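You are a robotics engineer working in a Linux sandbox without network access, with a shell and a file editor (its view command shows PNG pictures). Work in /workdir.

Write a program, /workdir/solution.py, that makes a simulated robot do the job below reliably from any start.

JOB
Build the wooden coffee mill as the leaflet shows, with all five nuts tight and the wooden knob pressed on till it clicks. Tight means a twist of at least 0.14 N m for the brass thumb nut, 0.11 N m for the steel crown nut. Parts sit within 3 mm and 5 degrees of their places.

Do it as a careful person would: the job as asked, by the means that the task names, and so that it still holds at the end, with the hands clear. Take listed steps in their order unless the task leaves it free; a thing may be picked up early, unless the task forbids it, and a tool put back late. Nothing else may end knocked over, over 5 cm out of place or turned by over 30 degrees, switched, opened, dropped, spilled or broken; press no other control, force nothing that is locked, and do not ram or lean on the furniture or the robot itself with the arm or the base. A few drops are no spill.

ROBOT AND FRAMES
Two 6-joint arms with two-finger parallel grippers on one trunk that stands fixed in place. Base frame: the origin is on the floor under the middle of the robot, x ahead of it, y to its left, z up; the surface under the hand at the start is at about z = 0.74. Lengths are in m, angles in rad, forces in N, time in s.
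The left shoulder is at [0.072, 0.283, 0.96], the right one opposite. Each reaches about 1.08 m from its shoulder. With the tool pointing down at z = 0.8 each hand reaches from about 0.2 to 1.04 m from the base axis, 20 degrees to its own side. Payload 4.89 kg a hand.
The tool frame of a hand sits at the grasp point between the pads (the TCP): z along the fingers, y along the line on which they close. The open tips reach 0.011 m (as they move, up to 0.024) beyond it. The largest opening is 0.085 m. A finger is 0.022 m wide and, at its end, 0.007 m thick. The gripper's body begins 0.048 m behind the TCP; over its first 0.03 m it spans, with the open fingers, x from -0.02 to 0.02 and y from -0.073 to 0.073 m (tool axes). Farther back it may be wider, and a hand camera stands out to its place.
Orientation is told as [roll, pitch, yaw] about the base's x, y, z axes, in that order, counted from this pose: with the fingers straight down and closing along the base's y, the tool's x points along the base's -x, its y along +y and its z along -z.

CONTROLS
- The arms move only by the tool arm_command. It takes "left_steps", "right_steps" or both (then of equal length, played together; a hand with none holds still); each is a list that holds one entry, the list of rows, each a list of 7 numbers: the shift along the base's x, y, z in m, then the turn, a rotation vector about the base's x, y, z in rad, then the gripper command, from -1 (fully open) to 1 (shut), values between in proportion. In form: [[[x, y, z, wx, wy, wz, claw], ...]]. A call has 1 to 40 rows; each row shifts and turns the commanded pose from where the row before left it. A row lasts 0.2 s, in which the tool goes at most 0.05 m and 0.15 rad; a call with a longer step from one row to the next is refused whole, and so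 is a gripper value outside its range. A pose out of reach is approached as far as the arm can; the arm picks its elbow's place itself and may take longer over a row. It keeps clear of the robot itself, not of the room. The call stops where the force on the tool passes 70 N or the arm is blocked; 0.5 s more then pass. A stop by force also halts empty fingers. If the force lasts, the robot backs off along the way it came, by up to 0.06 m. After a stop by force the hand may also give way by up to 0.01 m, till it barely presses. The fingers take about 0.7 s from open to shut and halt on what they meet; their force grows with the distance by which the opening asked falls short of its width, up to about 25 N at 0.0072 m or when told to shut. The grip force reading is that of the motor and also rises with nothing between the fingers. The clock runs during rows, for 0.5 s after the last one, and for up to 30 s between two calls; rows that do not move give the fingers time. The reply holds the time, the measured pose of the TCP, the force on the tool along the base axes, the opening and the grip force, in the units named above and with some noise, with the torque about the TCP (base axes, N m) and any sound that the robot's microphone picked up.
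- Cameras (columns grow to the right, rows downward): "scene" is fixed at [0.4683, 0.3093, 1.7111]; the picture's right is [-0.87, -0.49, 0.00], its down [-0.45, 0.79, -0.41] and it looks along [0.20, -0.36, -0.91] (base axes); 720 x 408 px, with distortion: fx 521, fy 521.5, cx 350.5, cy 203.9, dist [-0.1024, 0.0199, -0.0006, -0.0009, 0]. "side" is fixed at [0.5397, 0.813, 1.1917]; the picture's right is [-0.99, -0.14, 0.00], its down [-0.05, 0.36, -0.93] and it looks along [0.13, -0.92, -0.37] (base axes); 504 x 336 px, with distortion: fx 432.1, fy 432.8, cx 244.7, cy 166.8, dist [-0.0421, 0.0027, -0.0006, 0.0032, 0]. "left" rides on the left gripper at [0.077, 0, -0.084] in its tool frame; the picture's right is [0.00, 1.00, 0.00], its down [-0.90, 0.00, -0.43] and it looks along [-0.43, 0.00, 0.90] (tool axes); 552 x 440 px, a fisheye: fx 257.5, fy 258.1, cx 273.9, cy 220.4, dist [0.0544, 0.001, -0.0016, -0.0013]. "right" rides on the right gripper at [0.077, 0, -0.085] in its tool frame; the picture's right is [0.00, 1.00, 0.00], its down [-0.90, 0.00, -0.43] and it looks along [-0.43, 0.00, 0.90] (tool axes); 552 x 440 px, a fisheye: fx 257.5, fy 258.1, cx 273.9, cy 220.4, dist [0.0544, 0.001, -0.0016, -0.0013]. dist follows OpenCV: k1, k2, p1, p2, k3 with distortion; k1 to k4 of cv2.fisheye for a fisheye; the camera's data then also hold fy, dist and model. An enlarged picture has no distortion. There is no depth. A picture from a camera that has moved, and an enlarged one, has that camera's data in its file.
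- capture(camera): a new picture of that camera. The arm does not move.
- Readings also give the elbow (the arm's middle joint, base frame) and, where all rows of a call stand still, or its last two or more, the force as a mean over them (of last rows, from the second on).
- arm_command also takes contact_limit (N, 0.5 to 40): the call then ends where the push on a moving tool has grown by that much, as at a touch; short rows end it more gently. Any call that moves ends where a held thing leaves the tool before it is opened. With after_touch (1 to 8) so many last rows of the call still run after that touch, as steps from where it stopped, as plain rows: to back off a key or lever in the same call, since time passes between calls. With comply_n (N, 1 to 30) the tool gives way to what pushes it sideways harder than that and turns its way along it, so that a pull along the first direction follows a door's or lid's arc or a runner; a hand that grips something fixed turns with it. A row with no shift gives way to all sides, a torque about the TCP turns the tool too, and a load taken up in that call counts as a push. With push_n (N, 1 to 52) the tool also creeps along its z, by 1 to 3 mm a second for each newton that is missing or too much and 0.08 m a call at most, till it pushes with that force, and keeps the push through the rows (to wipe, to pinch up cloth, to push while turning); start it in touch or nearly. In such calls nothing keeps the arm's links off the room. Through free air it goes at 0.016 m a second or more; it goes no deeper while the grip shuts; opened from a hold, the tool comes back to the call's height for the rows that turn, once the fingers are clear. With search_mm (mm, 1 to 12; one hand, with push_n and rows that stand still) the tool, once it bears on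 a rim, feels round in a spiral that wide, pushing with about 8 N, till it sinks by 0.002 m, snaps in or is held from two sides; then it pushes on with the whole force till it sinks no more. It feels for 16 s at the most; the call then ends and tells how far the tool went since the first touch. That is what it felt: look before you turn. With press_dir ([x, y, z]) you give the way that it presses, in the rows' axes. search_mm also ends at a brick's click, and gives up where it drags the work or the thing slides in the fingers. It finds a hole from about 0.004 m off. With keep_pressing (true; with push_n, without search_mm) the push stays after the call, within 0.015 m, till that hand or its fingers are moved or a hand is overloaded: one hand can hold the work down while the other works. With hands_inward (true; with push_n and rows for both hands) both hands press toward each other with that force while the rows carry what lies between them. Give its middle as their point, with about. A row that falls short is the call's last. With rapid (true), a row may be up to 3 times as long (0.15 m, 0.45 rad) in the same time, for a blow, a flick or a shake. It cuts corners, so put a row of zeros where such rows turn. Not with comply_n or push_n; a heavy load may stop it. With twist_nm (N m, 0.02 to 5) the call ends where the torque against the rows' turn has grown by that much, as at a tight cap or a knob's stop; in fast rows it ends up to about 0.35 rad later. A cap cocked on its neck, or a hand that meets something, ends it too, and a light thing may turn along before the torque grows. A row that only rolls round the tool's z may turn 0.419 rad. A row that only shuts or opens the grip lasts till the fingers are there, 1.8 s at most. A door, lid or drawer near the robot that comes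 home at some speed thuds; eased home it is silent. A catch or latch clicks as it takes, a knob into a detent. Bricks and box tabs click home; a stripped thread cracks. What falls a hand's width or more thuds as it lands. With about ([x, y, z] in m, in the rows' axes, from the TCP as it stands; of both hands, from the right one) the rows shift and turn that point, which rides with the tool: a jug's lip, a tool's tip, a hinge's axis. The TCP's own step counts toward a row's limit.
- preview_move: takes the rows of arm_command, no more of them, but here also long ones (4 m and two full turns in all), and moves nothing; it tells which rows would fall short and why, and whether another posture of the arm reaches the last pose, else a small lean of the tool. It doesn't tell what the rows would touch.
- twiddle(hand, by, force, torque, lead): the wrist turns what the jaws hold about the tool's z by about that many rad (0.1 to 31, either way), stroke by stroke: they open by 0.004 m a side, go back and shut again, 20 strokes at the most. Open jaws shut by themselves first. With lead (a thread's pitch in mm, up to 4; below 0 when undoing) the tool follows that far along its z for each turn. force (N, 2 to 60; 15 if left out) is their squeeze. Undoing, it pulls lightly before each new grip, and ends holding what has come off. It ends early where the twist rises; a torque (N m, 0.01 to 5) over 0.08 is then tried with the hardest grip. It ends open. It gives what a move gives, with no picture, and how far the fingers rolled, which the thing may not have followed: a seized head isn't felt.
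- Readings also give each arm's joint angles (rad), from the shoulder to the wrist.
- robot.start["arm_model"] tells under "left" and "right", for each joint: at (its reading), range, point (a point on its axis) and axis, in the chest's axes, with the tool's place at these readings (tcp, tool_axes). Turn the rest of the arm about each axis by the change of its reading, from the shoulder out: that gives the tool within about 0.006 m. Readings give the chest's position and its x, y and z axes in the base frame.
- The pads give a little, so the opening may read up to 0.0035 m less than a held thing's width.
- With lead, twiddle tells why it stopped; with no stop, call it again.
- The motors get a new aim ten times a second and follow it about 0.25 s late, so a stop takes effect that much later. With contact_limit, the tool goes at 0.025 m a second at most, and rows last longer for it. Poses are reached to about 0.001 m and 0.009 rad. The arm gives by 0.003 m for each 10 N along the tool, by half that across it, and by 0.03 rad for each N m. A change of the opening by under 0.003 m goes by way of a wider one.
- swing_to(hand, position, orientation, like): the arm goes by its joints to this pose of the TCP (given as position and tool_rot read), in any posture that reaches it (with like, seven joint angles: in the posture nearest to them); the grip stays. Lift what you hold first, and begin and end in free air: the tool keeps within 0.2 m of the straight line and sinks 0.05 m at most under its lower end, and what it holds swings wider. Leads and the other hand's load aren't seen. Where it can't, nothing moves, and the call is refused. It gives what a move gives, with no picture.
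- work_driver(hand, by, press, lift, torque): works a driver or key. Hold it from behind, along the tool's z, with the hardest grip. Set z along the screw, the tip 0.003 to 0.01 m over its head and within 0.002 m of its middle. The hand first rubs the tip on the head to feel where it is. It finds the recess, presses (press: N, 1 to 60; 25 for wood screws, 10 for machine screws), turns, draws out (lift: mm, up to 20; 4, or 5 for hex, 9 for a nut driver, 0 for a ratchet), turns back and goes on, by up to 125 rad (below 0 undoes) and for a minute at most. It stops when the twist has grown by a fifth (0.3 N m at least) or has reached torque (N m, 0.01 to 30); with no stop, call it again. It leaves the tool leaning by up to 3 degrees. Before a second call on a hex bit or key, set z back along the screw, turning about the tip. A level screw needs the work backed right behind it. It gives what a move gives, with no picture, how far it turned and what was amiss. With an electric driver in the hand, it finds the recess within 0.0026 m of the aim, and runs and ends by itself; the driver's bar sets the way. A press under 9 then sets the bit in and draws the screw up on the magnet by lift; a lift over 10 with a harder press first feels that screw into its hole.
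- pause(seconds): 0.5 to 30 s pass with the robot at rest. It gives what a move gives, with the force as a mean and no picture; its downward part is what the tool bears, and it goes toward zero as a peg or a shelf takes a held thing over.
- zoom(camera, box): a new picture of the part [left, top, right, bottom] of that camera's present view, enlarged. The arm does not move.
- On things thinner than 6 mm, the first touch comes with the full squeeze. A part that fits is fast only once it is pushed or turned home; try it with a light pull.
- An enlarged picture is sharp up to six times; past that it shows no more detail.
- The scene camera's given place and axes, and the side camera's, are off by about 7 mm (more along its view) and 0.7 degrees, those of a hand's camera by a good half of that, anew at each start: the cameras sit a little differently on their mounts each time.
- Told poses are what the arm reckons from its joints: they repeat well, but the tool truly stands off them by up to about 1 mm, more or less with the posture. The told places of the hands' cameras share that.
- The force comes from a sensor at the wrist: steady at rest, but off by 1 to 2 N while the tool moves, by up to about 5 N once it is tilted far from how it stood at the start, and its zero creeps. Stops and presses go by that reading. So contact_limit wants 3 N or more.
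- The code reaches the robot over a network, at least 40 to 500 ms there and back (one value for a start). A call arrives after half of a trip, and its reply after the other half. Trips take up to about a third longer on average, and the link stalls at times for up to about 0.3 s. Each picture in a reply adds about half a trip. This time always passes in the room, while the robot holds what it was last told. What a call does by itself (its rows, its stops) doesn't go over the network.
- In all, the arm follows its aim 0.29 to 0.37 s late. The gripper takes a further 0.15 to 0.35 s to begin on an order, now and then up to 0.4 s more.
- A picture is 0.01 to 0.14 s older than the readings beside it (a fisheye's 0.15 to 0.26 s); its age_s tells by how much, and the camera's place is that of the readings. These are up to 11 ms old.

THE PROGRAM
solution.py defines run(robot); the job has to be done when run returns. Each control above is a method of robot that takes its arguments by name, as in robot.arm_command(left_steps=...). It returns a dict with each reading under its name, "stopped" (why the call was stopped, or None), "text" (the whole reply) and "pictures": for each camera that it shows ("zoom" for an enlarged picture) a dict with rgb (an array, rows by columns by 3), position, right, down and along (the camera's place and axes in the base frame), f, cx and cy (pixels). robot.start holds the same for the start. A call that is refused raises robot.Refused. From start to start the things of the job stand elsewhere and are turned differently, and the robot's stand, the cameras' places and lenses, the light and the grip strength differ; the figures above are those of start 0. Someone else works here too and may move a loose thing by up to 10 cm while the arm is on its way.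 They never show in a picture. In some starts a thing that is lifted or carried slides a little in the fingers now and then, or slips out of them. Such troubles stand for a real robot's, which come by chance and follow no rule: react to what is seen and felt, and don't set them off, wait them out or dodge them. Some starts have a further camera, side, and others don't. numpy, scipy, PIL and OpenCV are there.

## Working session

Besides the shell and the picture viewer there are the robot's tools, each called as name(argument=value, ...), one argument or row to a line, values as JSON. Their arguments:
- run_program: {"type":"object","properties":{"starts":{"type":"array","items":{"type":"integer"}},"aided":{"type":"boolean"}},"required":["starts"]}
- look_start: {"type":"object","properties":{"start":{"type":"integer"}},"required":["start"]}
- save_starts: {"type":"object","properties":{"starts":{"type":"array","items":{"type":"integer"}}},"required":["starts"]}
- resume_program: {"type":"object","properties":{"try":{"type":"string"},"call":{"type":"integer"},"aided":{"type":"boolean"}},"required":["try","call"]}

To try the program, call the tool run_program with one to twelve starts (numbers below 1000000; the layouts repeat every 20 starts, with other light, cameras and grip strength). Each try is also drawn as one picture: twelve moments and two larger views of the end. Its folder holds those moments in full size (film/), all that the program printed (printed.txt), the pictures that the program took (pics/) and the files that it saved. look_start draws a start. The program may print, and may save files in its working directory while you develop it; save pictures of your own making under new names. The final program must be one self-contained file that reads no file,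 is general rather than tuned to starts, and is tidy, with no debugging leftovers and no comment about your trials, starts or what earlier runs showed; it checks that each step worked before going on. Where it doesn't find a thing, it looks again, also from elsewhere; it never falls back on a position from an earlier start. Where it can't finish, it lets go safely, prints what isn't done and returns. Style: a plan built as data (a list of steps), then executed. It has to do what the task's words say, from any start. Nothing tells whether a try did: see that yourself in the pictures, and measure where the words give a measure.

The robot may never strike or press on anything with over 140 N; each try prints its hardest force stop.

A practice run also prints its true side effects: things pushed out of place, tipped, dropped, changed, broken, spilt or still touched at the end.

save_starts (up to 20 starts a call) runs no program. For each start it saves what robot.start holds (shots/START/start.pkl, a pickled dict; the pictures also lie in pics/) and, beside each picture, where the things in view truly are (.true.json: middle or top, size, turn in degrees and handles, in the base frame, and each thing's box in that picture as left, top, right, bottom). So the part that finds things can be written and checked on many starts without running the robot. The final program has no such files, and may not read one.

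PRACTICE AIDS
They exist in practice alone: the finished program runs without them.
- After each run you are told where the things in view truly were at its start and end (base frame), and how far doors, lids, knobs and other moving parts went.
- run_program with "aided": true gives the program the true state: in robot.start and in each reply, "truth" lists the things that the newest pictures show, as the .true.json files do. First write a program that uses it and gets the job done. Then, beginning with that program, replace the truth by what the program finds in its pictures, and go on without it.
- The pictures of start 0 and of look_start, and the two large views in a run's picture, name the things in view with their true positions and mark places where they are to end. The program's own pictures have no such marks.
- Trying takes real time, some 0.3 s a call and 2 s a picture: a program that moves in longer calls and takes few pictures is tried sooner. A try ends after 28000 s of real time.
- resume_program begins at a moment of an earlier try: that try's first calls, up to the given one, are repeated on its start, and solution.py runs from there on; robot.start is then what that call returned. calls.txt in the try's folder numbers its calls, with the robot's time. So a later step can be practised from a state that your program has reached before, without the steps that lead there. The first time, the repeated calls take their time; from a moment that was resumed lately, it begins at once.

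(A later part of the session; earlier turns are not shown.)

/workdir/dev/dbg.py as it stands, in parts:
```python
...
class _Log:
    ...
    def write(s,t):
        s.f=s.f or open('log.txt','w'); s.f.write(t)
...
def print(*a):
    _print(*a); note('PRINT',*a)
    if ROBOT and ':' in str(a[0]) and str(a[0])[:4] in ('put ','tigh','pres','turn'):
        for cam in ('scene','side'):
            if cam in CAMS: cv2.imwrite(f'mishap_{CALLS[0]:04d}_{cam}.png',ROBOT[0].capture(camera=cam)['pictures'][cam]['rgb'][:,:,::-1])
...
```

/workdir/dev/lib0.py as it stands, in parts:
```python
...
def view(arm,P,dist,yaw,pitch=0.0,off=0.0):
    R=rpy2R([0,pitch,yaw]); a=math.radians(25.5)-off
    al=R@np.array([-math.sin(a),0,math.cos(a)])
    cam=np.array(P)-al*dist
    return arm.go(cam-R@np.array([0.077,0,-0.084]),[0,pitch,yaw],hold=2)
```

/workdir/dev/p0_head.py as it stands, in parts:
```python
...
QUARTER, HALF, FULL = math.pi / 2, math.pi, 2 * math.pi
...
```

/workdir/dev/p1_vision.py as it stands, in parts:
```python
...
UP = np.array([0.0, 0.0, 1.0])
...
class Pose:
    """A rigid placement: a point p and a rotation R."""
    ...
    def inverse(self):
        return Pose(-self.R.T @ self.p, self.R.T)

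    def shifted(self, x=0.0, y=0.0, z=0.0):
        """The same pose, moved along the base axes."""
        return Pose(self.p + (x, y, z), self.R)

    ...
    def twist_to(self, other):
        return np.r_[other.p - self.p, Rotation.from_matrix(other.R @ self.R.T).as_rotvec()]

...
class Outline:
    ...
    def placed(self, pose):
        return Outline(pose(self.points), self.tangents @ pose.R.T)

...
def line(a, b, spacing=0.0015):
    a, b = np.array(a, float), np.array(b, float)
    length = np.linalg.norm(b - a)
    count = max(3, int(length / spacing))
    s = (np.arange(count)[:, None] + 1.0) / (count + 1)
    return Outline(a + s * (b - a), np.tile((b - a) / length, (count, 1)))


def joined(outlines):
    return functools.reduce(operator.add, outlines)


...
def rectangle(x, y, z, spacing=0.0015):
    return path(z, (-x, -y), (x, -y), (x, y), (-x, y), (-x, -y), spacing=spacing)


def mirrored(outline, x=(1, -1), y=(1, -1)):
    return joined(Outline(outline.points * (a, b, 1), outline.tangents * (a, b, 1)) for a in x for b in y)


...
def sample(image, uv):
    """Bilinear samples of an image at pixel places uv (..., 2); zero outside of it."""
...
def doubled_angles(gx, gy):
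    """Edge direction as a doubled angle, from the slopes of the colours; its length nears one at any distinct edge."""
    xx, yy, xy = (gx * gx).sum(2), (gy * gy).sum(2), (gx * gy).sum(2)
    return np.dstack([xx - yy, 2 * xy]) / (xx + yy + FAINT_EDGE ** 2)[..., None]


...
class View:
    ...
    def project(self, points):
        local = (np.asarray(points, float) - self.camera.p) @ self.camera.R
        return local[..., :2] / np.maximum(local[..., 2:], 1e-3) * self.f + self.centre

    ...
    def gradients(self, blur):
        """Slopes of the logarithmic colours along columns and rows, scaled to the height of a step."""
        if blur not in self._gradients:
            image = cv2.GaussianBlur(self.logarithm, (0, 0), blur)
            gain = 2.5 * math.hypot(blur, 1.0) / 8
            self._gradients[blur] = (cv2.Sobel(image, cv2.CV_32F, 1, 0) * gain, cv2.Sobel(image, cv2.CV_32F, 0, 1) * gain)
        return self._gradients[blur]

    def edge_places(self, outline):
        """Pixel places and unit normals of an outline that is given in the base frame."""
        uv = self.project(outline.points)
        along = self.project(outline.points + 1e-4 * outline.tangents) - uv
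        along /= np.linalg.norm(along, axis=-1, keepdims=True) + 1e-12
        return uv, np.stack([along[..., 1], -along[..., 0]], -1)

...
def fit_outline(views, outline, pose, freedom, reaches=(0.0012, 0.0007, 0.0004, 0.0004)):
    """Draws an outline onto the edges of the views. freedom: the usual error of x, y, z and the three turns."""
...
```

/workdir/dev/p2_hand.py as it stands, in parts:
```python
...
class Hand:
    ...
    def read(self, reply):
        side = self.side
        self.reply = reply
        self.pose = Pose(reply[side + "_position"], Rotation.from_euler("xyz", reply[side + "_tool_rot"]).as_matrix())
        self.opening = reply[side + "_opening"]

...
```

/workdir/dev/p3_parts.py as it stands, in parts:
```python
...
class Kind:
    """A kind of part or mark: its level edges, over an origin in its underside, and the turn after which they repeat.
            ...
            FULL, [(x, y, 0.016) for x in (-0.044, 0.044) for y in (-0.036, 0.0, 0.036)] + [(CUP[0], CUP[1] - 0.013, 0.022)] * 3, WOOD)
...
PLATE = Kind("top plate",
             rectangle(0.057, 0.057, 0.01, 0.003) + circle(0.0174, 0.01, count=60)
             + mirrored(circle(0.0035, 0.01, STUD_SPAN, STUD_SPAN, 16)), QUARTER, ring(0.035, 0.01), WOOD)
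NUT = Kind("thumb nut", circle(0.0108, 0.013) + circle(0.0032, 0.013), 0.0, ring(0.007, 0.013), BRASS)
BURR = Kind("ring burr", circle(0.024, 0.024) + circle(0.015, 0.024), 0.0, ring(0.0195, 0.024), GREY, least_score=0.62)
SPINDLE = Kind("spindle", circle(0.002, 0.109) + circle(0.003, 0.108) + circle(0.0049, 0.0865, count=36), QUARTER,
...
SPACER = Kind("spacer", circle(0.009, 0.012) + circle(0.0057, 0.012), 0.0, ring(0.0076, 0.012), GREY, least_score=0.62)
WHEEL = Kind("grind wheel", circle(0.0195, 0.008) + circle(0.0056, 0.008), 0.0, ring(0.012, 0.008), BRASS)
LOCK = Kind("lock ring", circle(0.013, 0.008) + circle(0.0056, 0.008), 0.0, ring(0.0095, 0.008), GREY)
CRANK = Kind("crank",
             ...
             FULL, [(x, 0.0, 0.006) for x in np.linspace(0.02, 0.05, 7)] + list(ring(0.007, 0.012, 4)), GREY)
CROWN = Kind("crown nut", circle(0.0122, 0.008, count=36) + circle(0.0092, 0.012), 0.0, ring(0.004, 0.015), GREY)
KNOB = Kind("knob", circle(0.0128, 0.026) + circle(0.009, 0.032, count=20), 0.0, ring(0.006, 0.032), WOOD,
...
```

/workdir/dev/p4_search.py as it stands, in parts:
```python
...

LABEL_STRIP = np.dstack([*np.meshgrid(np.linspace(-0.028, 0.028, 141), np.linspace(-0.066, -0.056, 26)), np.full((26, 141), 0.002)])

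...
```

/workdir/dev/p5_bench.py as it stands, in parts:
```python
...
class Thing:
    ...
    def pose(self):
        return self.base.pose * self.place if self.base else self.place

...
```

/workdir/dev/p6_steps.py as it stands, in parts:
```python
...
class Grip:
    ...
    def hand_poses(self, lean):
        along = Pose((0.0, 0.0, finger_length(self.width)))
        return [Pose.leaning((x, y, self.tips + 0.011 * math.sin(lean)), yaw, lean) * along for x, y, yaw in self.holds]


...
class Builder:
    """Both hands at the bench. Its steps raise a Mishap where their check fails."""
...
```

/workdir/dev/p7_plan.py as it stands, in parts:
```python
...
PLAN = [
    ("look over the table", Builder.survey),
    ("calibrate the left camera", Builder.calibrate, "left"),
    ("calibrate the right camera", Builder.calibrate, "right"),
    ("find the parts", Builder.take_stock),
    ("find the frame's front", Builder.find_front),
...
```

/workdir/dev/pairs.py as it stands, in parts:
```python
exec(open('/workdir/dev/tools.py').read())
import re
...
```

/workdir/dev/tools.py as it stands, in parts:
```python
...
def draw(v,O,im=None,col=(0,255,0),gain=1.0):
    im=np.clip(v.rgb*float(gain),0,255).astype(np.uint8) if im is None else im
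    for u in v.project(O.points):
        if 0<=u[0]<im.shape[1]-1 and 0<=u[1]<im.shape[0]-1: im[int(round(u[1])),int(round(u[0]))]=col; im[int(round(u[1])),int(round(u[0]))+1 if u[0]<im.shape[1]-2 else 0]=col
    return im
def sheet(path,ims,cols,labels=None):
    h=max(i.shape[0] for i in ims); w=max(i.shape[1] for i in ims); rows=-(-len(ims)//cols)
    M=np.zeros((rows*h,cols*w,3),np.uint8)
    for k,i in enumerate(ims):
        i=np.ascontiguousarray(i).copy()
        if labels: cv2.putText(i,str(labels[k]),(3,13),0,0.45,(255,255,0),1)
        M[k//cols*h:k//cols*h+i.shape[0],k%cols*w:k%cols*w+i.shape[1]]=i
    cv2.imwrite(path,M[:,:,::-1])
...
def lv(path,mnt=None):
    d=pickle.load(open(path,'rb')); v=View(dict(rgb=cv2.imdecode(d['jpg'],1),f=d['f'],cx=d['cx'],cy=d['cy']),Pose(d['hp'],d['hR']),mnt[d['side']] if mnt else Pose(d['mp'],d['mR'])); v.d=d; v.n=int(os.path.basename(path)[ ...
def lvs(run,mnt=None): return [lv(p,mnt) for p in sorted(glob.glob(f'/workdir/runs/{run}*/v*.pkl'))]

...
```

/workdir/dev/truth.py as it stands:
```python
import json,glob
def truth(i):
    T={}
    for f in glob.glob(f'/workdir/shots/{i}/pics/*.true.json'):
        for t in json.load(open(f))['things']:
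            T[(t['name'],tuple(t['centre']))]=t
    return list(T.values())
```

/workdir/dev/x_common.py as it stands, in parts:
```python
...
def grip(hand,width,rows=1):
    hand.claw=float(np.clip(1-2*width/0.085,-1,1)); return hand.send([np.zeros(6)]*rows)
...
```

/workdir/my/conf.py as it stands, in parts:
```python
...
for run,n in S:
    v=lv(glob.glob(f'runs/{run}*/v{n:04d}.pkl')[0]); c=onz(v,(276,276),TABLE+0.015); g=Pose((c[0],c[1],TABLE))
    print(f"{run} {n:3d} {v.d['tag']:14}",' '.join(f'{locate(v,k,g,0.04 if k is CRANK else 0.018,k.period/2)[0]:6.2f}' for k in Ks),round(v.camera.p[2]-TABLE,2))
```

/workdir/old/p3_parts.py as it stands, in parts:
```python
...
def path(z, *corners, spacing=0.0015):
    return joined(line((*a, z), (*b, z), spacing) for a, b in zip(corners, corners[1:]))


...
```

View /workdir/my/m.png

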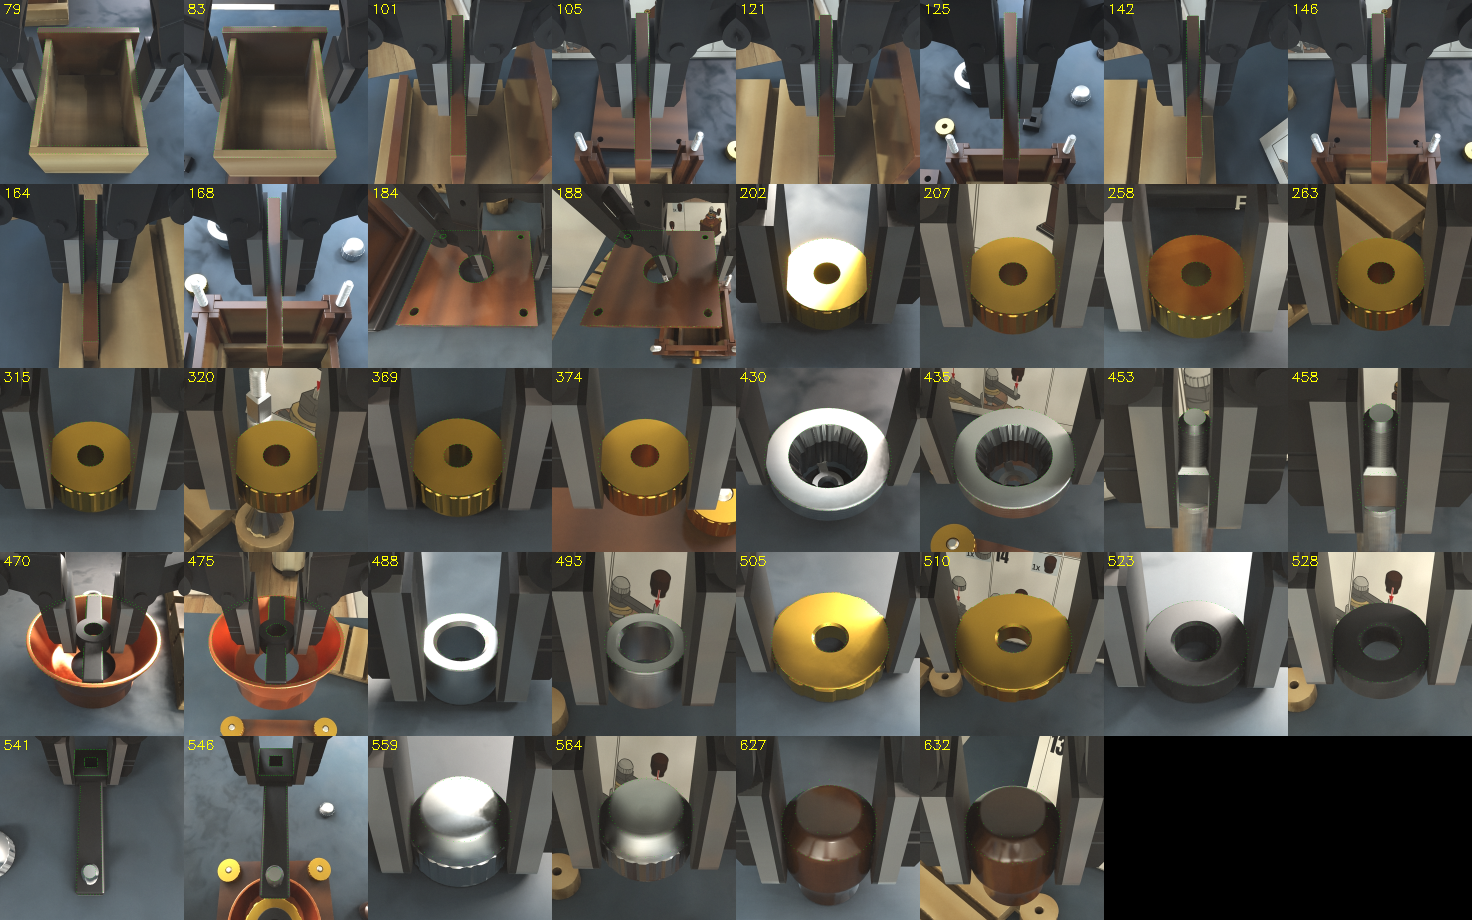

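```bash
cd /workdir; cat > my/t.py <<'E'
exec(open('/workdir/dev/tools.py').read())
def track(view, outline, pose):
    shifts = np.array([(x, 0.0, z) for x in np.arange(-0.008, 0.0081, 0.0004) for z in np.arange(-0.012, 0.0041, 0.0004)])
    edges = outline.placed(pose)
    uv, n = view.edge_places(edges)
    telling = np.abs(n[:, 1]) + 0.1
    wanted = np.c_[n[:, 0] ** 2 - n[:, 1] ** 2, 2 * n[:, 0] * n[:, 1]] * (telling / telling.sum())[:, None]
    field = doubled_angles(*view.gradients(2.0))
    scores = (sample(field, view.project(edges.points + shifts[:, None])) * wanted).sum((1, 2))
    k=np.argmax(scores - 12 * np.linalg.norm(shifts, axis=1))
    p,sup=fit_outline([view], outline, pose.shifted(*shifts[k]), (0.002, 0.0005, 0.002, 0.0, 0.04, 0.0),(0.0008,0.0005,0.0004))
    return p,scores[k]
def ends(z): return mirrored(joined(line((0.0385,-0.003,h),(0.0385,0.003,h),0.0003) for h in z),y=(1,))
F={s[2].kind.name:s[2] for s in PLAN if s[1] is Builder.mount}
sets=[('024',(79,83),'drawer'),('024',(101,105),'wall panel'),('024',(121,125),'wall panel'),('024',(142,146),'wall panel'),('024',(164,168),'front rail'),('024',(184,188),'top plate'),('024',(202,207),'thumb nut'),('024',(258,263),'thumb nut'),('024',(430,435),'ring burr'),('024',(453,458),'spindle'),('024',(470,475),'hopper'),('024',(488,493),'spacer'),('024',(505,510),'grind wheel'),('024',(523,528),'lock ring'),('024',(541,546),'crank'),('024',(559,564),'crown nut'),('024',(627,632),'knob'),
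('023',(82,86),'drawer'),('023',(102,106),'wall panel'),('023',(124,128),'wall panel'),('023',(145,149),'wall panel'),('023',(165,169),'front rail'),('023',(183,187),'top plate')]
for run,ns,name in sets:
    f=F[name]; K=f.kind; O=K.fine
    if K in (PANEL,RAIL): O=rectangle(0.0385,0.003,K.height,0.003)+ends((K.height,))
    a,b=[lv(glob.glob(f'runs/{run}*/v{n:04d}.pkl')[0]) for n in ns]
    a.camera=b.camera=Pose(a.d['mp'],a.d['mR'])
    (r,s),held=max(((track(a,O,h.inverse()),h.inverse()) for h in f.grip.hand_poses(0.0)),key=lambda e:e[0][1])
    c=held(O.points).mean(0); loc=held.inverse()(c)
    def d(p,q): t=p.twist_to(q); return np.r_[(q(loc)-p(loc))[[0,2]]*1000,t[4]*57.3].round(1)
    out=f'{name[-6:]:6} {s:.2f} {d(held,r)} |'
    for off in ((0,0,0),(0,0,0.003),(0,0,0.008),(0.004,0,0),(-0.004,0,0.004)):
        q,s2=track(b,O,r.shifted(*off)); out+=f' {s2:.2f}{d(r,q)}'
    print(out.replace('  ',' ').replace('[ ','[').replace('  ',' '))
E
python3 my/t.py
```

```text
drawer 0.89 [-0.5 -1.7 -0.5] | 0.93[-0.7 -0. -0. ] 0.93[-0.7 -0. -0. ] 0.93[-0.7 -0. -0. ] 0.93[-0.7 -0. -0. ] 0.93[-0.7 -0. -0. ]
 panel 0.86 [1.1 -1.6 -0.1] | 0.78[0. 0.1 0.1] 0.77[-0. 0.1 0.1] 0.78[0. 0.1 0.1] 0.77[0.2 -0.2 -0.1] 0.78[0. 0.1 0.1]
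 panel 0.86 [1.4 -1.6 -0. ] | 0.74[0.4 -0.3 -0.1] 0.74[0.5 -0.4 -0.1] 0.74[0.4 -0.3 -0.1] 0.74[0.4 -0.3 -0.1] 0.74[0.4 -0.3 -0.1]
 panel 0.87 [0.8 -1.7 -0. ] | 0.75[0. 0. -0.] 0.75[0.1 -0. -0.1] 0.75[0. 0. -0.] 0.75[0.2 -0.2 -0.2] 0.75[0. 0. -0.]
t rail 0.85 [0.9 -0.7 0.2] | 0.83[-0.4 0.4 0.2] 0.82[-0.3 0.4 0.1] 0.83[-0.4 0.4 0.2] 0.83[-0.4 0.4 0.2] 0.83[-0.4 0.4 0.2]
 plate 0.70 [-0.7 -0.1 -0.1] | 0.60[0.1 -0.1 0.1] 0.61[0. -0.1 0. ] 0.61[0. -0.1 0. ] 0.61[0.1 -0.1 0.1] 0.61[0. -0.1 0. ]
mb nut 0.94 [-2.1 1.7 -0.6] | 0.90[-0. -0.1 0.2] 0.90[0.2 -0.4 -0. ] 0.90[-0. -0.1 0.2] 0.90[0.7 -1. -0.5] 0.90[-0. -0.1 0.2]
mb nut 0.93 [-1.3 1.1 -0.9] | 0.95[0. 0. -0.1] 0.96[0.2 -0.3 -0.4] 0.95[0. 0. -0.1] 0.95[0. 0. -0.1] 0.95[0. 0. -0.1]
g burr 0.96 [0. -0.8 0.2] | 0.85[-0.1 0.1 0.1] 0.85[-0.1 0.1 0.1] 0.85[-0.1 0.1 0.1] 0.85[-0.1 0.1 0.1] 0.85[-0.1 0.1 0.1]
pindle 0.30 [-2.8 3.4 0.2] | 0.33[0.3 -0.4 0.2] 0.32[-0.1 0.1 0.1] 0.32[0.2 -0.2 0.2] 0.37[4.2 -4.5 -0.1] 0.32[0.2 -0.2 0.2]
hopper 0.44 [6.6 -8.4 0.3] | 0.33[0.1 0. 0.4] 0.34[-3.2 3.4 0.9] 0.35[-3.6 9.7 0.6] 0.33[0.3 -0.4 0.6] 0.33[-3.6 4.5 1.1]
spacer 0.66 [2.4 -2.9 0.7] | 0.58[3. -4.6 0.5] 0.57[2.7 -4.1 0.7] 0.54[2.7 -4.2 0.6] 0.58[3. -4.6 0.5] 0.58[3. -4.6 0.5]
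 wheel 0.76 [-0.6 0.5 -1.1] | 0.74[-0. -0.1 -0.5] 0.73[-0.1 0. -0.4] 0.74[-0.6 0.3 -0.9] 0.74[0.6 -0.5 -0. ] 0.74[-0.6 0.3 -0.9]
k ring 0.59 [-0. -0.9 0.4] | 0.69[0.8 -0.8 0.5] 0.72[1.4 -1.6 -0.2] 0.69[0.8 -0.8 0.5] 0.70[1.6 -1.9 -0.4] 0.69[0.8 -0.8 0.5]
crank 0.85 [1.4 -2.2 0.1] | 0.81[0.2 -0.2 -0.1] 0.81[-1. 1. -0.3] 0.81[-1.1 1.1 -0.2] 0.81[0.2 -0.2 -0.1] 0.81[-1.1 1.1 -0.2]
wn nut 0.72 [5.2 -4. 0.2] | 0.57[-1.4 1.4 -1. ] 0.57[-2. 2.1 -0.6] 0.57[-1.8 1.8 -0.8] 0.57[-1.4 1.4 -1. ] 0.54[-3.1 3.4 0. ]
knob 0.68 [1.4 -0.2 -0.4] | 0.68[-0.6 0.3 -0.7] 0.68[-1.1 0.9 -0.2] 0.68[-0.8 0.5 -0.6] 0.68[-0.6 0.3 -0.7] 0.69[-0.8 0.5 -0.6]
drawer 0.93 [-0.9 0. -0.2] | 0.93[0.7 -1.1 -0.6] 0.93[0.7 -1.1 -0.6] 0.93[0.7 -1.1 -0.6] 0.93[0.7 -1.1 -0.6] 0.93[0.7 -1.1 -0.6]
 panel 0.78 [-1.1 0.9 -0.1] | 0.76[0.8 -2. 0. ] 0.75[0.8 -2. -0. ] 0.76[0.8 -2. 0. ] 0.76[0.8 -2. 0. ] 0.76[0.8 -2. 0. ]
 panel 0.94 [0.3 -0.5 0.2] | 0.80[-0.1 -0.2 0.2] 0.82[0.1 -0.4 -0. ] 0.80[-0.1 -0.2 0.2] 0.80[-0.1 -0.2 0.2] 0.80[-0.1 -0.2 0.2]
 panel 0.91 [0.2 -0.7 0.2] | 0.78[0.4 -0.3 0. ] 0.78[0.3 -0.2 0. ] 0.78[0.4 -0.3 0. ] 0.78[0.4 -0.3 0. ] 0.78[0.4 -0.3 0. ]
t rail 0.86 [0.7 -1. 0.3] | 0.87[0.1 -0.1 -0. ] 0.86[-0.2 0.3 0.3] 0.87[-0.2 0.2 0.2] 0.87[0.1 -0.1 -0. ] 0.87[-0.2 0.2 0.2]
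 plate 0.68 [-0.5 -0.7 -0.7] | 0.64[0.2 -0.4 -0.1] 0.64[0.2 -0.4 -0.1] 0.64[0.2 -0.4 -0.1] 0.64[0.2 -0.4 -0.1] 0.64[0.2 -0.4 -0.1]
```

```bash
cd /workdir; python3 - <<'E'
s=open('dev/p4_search.py').read()
s=s.replace("LABEL_STRIP =",'''def track(view, outline):
    """How an outline, given in the hand's axes like the view, has slid along the fingers and tipped between them."""
    shifts = np.outer(np.arange(-0.014, 0.005, 0.0003), UP)
    n = view.edge_places(outline)[1]
    telling = np.abs(n[:, 1]) + 0.1
    wanted = np.c_[n[:, 0] ** 2 - n[:, 1] ** 2, 2 * n[:, 0] * n[:, 1]] * (telling / telling.sum())[:, None]
    field = doubled_angles(*view.gradients(2.0))
    scores = (sample(field, view.project(outline.points + shifts[:, None])) * wanted).sum((1, 2)) - 12 * np.abs(shifts[:, 2])
    return fit_outline([view], outline, Pose(shifts[scores.argmax()]), (0.0003, 0.0005, 0.003, 0.0, 0.04, 0.0), (0.0009, 0.0006, 0.0004))


LABEL_STRIP =''')
open('dev/p4_search.py','w').write(s)
s=open('dev/p3_parts.py').read()
s=s.replace("""PANEL = Kind("wall panel", rectangle(0.0385, 0.003, 0.069, 0.001), HALF, least_score=0.28)
RAIL = Kind("front rail", rectangle(0.0385, 0.003, 0.025, 0.001), HALF, least_score=0.28)
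""","""PANEL, RAIL = (Kind(name, rectangle(0.0385, 0.003, z, 0.001), HALF, least_score=0.28,
                    fine=rectangle(0.0385, 0.003, z, 0.002) + mirrored(path(z, (0.0385, 0.0), (0.0385, 0.003), spacing=0.0003)))
               for name, z in (("wall panel", 0.069), ("front rail", 0.025)))
""")
open('dev/p3_parts.py','w').write(s)
E
cat > dev/pairs.py <<'E'
exec(open('/workdir/dev/tools.py').read())
import re
run=sys.argv[1]; log=open(glob.glob(f'runs/{run}*/log.txt')[0]).read()
loc={int(n) for n in re.findall(r'locate .* v(\d+) score',log)}
vs=[lv(p) for p in sorted(glob.glob(f'runs/{run}*/v*.pkl')) if int(p[-8:-4]) not in loc and int(p[-8:-4])>64]
ims=[];lb=[]
def d(p): return (Pose().twist_to(p)[[0,2,4]]*(1000,1000,57.3)).round(1)
for k,st in enumerate(PLAN):
    if st[1] is not Builder.mount: continue
    f=st[2]; K=f.kind; out=[]; r0=None; h0=None
    for v in [v for v in vs if v.d['tag']==f's{k}' and v.d['opening']<f.grip.width+0.003 and v.hand_pose.p[2]<1.03]:
        v.camera=Pose(v.d['mp'],v.d['mR'])
        (p,sup),h0=max(((track(v,K.fine.placed(h.inverse())),h) for h in ([h0] if h0 else f.grip.hand_poses(round(math.acos(min(1,v.hand_pose.R[2,2])),1)))),key=lambda e:e[0][1])
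        out.append(f'v{v.n} {sup:.2f} '+(f'{d(p)}' if r0 is None else f'd{d(p*r0.inverse())}'))
        if r0 and len(sys.argv)>2:
            for z in (0.003,0.008):
                q,_=track(v,K.fine.placed(h0.inverse().shifted(z=z))); out.append(f'{d(q*Pose((0,0,z))*r0.inverse())}')
        r0=r0 or p
        ims.append(cv2.resize(draw(v,K.fine.placed(p*h0.inverse()),gain=1.2)[::-1,::-1],(184,184),interpolation=cv2.INTER_AREA)); lb.append(f'{v.n}')
    if out: print(k,K.name[-6:],re.sub(' +',' ',' '.join(out)).replace('[ ','['))
sheet('my/m.png',ims,8,lb)
E
python3 dev/pairs.py 024 x; python3 dev/pairs.py 023 x
```

```text
5 drawer v79 0.84 [-0.4 -1.8 -0.6] v83 0.83 d[-0.2 -0.1 0.3] [-0.2 -0.1 0.3] [-0.2 -0.1 0.3]
6  panel v101 0.85 [0. -0.3 0.6] v105 0.84 d[-0. -0.5 -0.7] [-0. -0.5 -0.7] [-0. -0.5 -0.7]
7  panel v121 0.94 [0.1 0.2 1. ] v125 0.79 d[0. 0.4 0.4] [0.1 0.3 0.4] [0.2 0.1 0.2]
8  panel v142 0.93 [0. -0.9 0.2] v146 0.86 d[-0. -0.5 -0.8] [-0.1 -0.5 -0.8] [-0.1 -0.4 -0.7]
9 t rail v164 0.88 [0.1 0.4 0.7] v168 0.79 d[0. 0.5 0.5] [0.1 0.4 0.5] [0.1 0.2 0.3]
10  plate v184 0.77 [-0.6 -0.1 0. ] v188 0.71 d[0.1 -0.1 0.1] [0.1 -0.1 0.1] [0.1 -0.1 0.1]
11 mb nut v202 0.82 [-0.1 -1.2 -1.4] v207 0.86 d[-0. -0.1 -0. ] [-0.1 -0.1 -0.3] [-0.3 -0.1 -0.7]
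13 mb nut v258 0.97 [-0.1 -0.8 -1.4] v263 0.98 d[-0. -0. -0.1] [-0.1 0. -0.3] [-0.3 0.1 -0.6]
15 mb nut v315 0.90 [-0.1 0.2 -1. ] v320 0.87 d[-0. 0. 0.2] [-0.1 0.1 0.1] [-0.1 0.1 -0. ]
17 mb nut v369 0.89 [-0.1 -1.2 -1.4] v374 0.95 d[-0. -0. -0.1] [-0.1 -0.1 -0.4] [-0.3 0.1 -0.7]
19 g burr v430 0.92 [0. -0.8 0.1] v435 0.90 d[-0. -0.1 -0.1] [-0. -0.1 -0.1] [-0. -0. -0.1]
20 pindle v453 0.65 [-0. 2.7 0.3] v458 0.76 d[0.1 -2.4 -0.9] [0. -2.3 -0.9] [0. -2.3 -0.5]
21 hopper v470 0.79 [0.4 -1.3 -0.4] v475 0.80 d[-0.1 0.4 0.5] [-0.1 0.4 0.5] [-0.1 0.4 0.5]
22 spacer v488 0.71 [0. -0.5 0.2] v493 0.74 d[0. -0.2 -0.3] [-0. -0.2 -0.3] [-0. -0.2 -0.2]
23  wheel v505 0.84 [-0.1 0. -0.6] v510 0.84 d[-0. -0.3 -0.5] [-0.1 -0.2 -0.5] [-0.2 -0.1 -0.5]
24 k ring v523 0.79 [0.1 -1. 0.1] v528 0.76 d[-0.1 -0.4 -0.5] [-0.1 -0.3 -0.5] [-0.1 -0.2 -0.2]
25 crank v541 0.85 [0.2 -0.5 0.5] v546 0.82 d[-0.1 -0. -0.3] [-0.1 -0. -0.3] [-0.1 -0. -0.2]
26 wn nut v559 0.67 [0. 1.3 -0.5] v564 0.67 d[-0. 0.5 0.6] [0. 0.6 1. ] [0.1 0.6 1.3]
28 knob v627 0.73 [0. 1.4 0.6] v632 0.71 d[-0. -0.6 -1.2] [-0. -0.5 -1. ] [-0.1 -0.4 -0.9]
5 drawer v82 0.86 [-0.2 -1. -0.8] v86 0.87 d[0.1 -0.2 -0. ] [0.1 -0.2 -0. ] [0. -0.2 0. ]
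6  panel v102 0.88 [-0. -1.3 -0.2] v106 0.90 d[-0. -0.3 -0.2] [-0. -0.2 -0.2] [-0.1 -0.2 -0.2]
7  panel v124 0.86 [-0. -0. 0.5] v128 0.82 d[0. -0.3 0.1] [0.1 -0.4 0. ] [0.1 -0.4 -0. ]
8  panel v145 0.86 [0. -0.3 0.4] v149 0.87 d[0. 0.3 0.4] [0. 0.2 0.3] [0.1 0.1 0.3]
9 t rail v165 0.79 [0. 0.3 1.1] v169 0.81 d[0. -0.1 0. ] [0.1 -0.2 -0. ] [0.1 -0.3 -0.1]
10  plate v183 0.60 [-0.3 -0.9 -0.7] v187 0.57 d[0. -0.1 0.1] [0. -0.1 0. ] [-0. -0.1 -0. ]
11 mb nut v205 0.93 [-0.1 -0.5 -0.9] v210 0.91 d[0. 0. -0.] [-0. 0. -0.1] [-0.1 0.1 -0.2]
```

```bash
cd /workdir; ls dev; cat dev/x*19* dev/x*20* 2>/dev/null | head -5; for r in 018 019 020; do echo == $r; grep -v '^#\|  err' runs/$r*/log.txt | cut -c1-260 | head -40; done; cat runs/019*/printed.txt | cut -c1-250 | head -30
```

```text
F0.pkl
build.sh
cal0.pkl
cal_an.py
cand0.pkl
cand10.pkl
cfg.py
dbg.py
geo1.py
geo2.py
geo3.py
geo4.py
lg.sh
lib0.py
mock.py
mont.py
p0_head.py
p1_vision.py
p2_hand.py
p3_parts.py
p4_search.py
p5_bench.py
p6_steps.py
p7_plan.py
pairs.py
sh.py
t.py
t_survey.py
tools.py
truth.py
x1.py
x10.py
x2.py
x3.py
x4.py
x5.py
x6.py
x7.py
x8.py
x9.py
x_common.py
== 018
   rolled 4.88
   rolled -5.8
   L [1.1, -1.2, 0.8]
   truth mill crank arm [0.713, 0.041, 0.912] 92.0 9 [0.892, 0.931]
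   rolled 5.81
   rolled -5.8
   L [0.8, -1.2, 1.4]
   truth mill crank arm [0.713, 0.041, 0.912] 92.0 9 [0.892, 0.931]
   rolled 5.79
   rolled -5.8
   L [0.8, -1.1, 0.9]
   truth mill crank arm [0.713, 0.041, 0.912] 92.0 9 [0.892, 0.931]
   rolled 5.8
   rolled -5.8
   L [0.4, -0.9, 1.0]
   truth mill crank arm [0.713, 0.041, 0.912] 92.0 9 [0.892, 0.931]
   rolled 5.79
   rolled -5.8
   L [0.9, -1.0, 1.4]
   truth mill crank arm [0.712, 0.04, 0.913] 92.0 7 [0.895, 0.931]
   rolled 5.8
   rolled -5.8
   L [0.6, -0.8, 0.9]
   truth mill crank arm [0.712, 0.04, 0.914] 92.0 3 [0.899, 0.929]
   rolled 5.8
   rolled -3.52
   L [-0.1, -1.1, 0.4]
   truth mill crank arm [0.711, 0.041, 0.914] 93.0 3 [0.899, 0.929]
   truth burr spindle [0.713, 0.009, 0.871] -99.0 2 [0.816, 0.926]
   truth mill crank arm [0.712, 0.041, 0.914] 91.0 2 [0.9, 0.929]
== 019
   rolled 0.17
   truth burr spindle [0.712, 0.009, 0.871] -89.0 2 [0.816, 0.926]
   truth mill crank arm [0.711, 0.041, 0.914] 92.0 3 [0.899, 0.929]
   rolled 0.8
   truth burr spindle [0.713, 0.009, 0.871] -43.0 1 [0.816, 0.925]
   truth mill crank arm [0.69, 0.032, 0.914] 134.0 2 [0.899, 0.929]
   truth steel crown nut [0.712, 0.009, 0.923] 56.0 1 [0.915, 0.932]
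   rolled -0.8
   truth burr spindle [0.712, 0.009, 0.871] -89.0 2 [0.816, 0.926]
   truth mill crank arm [0.709, 0.041, 0.914] 95.0 3 [0.899, 0.929]
   measure knob score 0.77 sup 0.44 [0.743  0.1301 0.74  ] 0.0
   held [ 0.      0.     -0.0361] [ 0.     0.    -0.036]
   top_look [0.7062 0.073  0.74  ] [0.7063 0.0728 0.74  ] 0.0 0.64
   settled [0.8, 0.88, 0.42, 0.2] [0.007, 0.002, 0.002]
   depth [ 0.0007 -0.0001  0.0118]
   truth burr spindle [0.713, 0.008, 0.871] -88.0 1 [0.816, 0.926]
   truth copper bean hopper [0.712, 0.008, 0.854] 94.0 0 [0.834, 0.874]
   truth mill crank arm [0.71, 0.04, 0.914] 95.0 3 [0.899, 0.929]
   depth [-0.0004 -0.0004  0.0106]
   depth [-0.0004 -0.0001  0.0098]
   truth mill frame [0.714, 0.008, 0.794] 94.0 0 [0.74, 0.848]
   truth burr spindle [0.713, 0.008, 0.871] -88.0 1 [0.816, 0.926]
   truth copper bean hopper [0.712, 0.008, 0.854] 94.0 0 [0.834, 0.874]
   truth mill crank arm [0.709, 0.04, 0.914] 95.0 3 [0.899, 0.929]
   depth [-0.0004 -0.0003  0.0076]
   depth [-0.0003 -0.0003  0.0063]
   truth mill frame [0.714, 0.008, 0.794] 94.0 0 [0.74, 0.848]
   truth burr spindle [0.713, 0.008, 0.871] -88.0 1 [0.816, 0.925]
   truth copper bean hopper [0.712, 0.008, 0.854] 94.0 0 [0.834, 0.874]
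   truth mill crank arm [0.709, 0.04, 0.914] 95.0 3 [0.899, 0.929]
   depth [-0.0003 -0.0001  0.0055]
   depth [-0.0004 -0.0001  0.0045]
   truth mill frame [0.714, 0.008, 0.794] 94.0 0 [0.74, 0.848]
   truth burr spindle [0.713, 0.008, 0.871] -88.0 1 [0.816, 0.925]
   truth copper bean hopper [0.712, 0.008, 0.854] 94.0 0 [0.834, 0.874]
   truth mill crank arm [0.709, 0.04, 0.914] 95.0 3 [0.899, 0.929]
   depth [-0.0004 -0.0004  0.0033]
   depth [-0.0001 -0.0003  0.0021]
   truth mill frame [0.714, 0.008, 0.794] 94.0 0 [0.74, 0.848]
   truth burr spindle [0.713, 0.008, 0.871] -88.0 1 [0.816, 0.925]
== 020
   truth burr spindle [0.713, 0.008, 0.871] -88.0 1 [0.816, 0.926]
   truth copper bean hopper [0.712, 0.008, 0.854] 94.0 0 [0.834, 0.874]
   truth mill crank arm [0.71, 0.04, 0.914] 95.0 4 [0.898, 0.929]
   truth burr spindle [0.713, 0.008, 0.871] -88.0 1 [0.816, 0.925]
   truth copper bean hopper [0.712, 0.008, 0.854] 94.0 0 [0.834, 0.874]
   truth mill crank arm [0.71, 0.04, 0.914] 95.0 3 [0.899, 0.929]
   truth burr spindle [0.713, 0.008, 0.871] -88.0 1 [0.816, 0.925]
   truth copper bean hopper [0.712, 0.008, 0.854] 94.0 0 [0.834, 0.874]
   truth mill crank arm [0.71, 0.04, 0.914] 95.0 3 [0.898, 0.929]
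   truth burr spindle [0.713, 0.008, 0.871] -88.0 1 [0.816, 0.925]
   truth copper bean hopper [0.712, 0.008, 0.854] 94.0 0 [0.834, 0.874]
   truth mill crank arm [0.71, 0.04, 0.913] 95.0 4 [0.898, 0.929]
   truth burr spindle [0.713, 0.008, 0.871] -87.0 1 [0.816, 0.925]
   truth copper bean hopper [0.712, 0.008, 0.854] 94.0 0 [0.834, 0.874]
   truth mill crank arm [0.71, 0.04, 0.913] 95.0 4 [0.897, 0.929]
   truth burr spindle [0.713, 0.008, 0.871] -87.0 1 [0.816, 0.925]
   truth copper bean hopper [0.712, 0.008, 0.854] 94.0 0 [0.834, 0.874]
   truth mill crank arm [0.71, 0.04, 0.913] 95.0 5 [0.897, 0.929]
   truth burr spindle [0.713, 0.008, 0.871] -87.0 1 [0.816, 0.925]
   truth copper bean hopper [0.712, 0.008, 0.854] 94.0 0 [0.834, 0.874]
   truth mill crank arm [0.71, 0.04, 0.913] 95.0 5 [0.896, 0.929]
   truth burr spindle [0.713, 0.008, 0.871] -86.0 1 [0.816, 0.926]
   truth copper bean hopper [0.713, 0.008, 0.854] 94.0 0 [0.834, 0.874]
   truth mill crank arm [0.71, 0.041, 0.912] 95.0 6 [0.896, 0.929]
   truth burr spindle [0.713, 0.008, 0.871] -86.0 1 [0.816, 0.926]
   truth copper bean hopper [0.713, 0.008, 0.854] 94.0 0 [0.834, 0.874]
   truth mill crank arm [0.71, 0.041, 0.912] 95.0 6 [0.895, 0.929]
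   truth burr spindle [0.713, 0.008, 0.871] -86.0 2 [0.816, 0.926]
   truth copper bean hopper [0.713, 0.008, 0.854] 94.0 0 [0.834, 0.874]
   truth mill crank arm [0.71, 0.041, 0.912] 95.0 6 [0.895, 0.929]
   truth burr spindle [0.713, 0.008, 0.871] -86.0 2 [0.816, 0.926]
   truth copper bean hopper [0.713, 0.008, 0.854] 94.0 0 [0.834, 0.874]
   truth mill crank arm [0.71, 0.041, 0.912] 95.0 7 [0.894, 0.93]
   truth burr spindle [0.713, 0.008, 0.871] -86.0 2 [0.816, 0.926]
   truth copper bean hopper [0.713, 0.008, 0.854] 94.0 0 [0.834, 0.874]
   truth mill crank arm [0.71, 0.041, 0.912] 95.0 7 [0.893, 0.93]
   truth burr spindle [0.713, 0.008, 0.871] -86.0 2 [0.816, 0.926]
   truth copper bean hopper [0.713, 0.008, 0.854] 94.0 0 [0.834, 0.874]
   truth mill crank arm [0.71, 0.041, 0.911] 95.0 8 [0.893, 0.93]
   truth burr spindle [0.713, 0.008, 0.871] -86.0 2 [0.816, 0.926]
```

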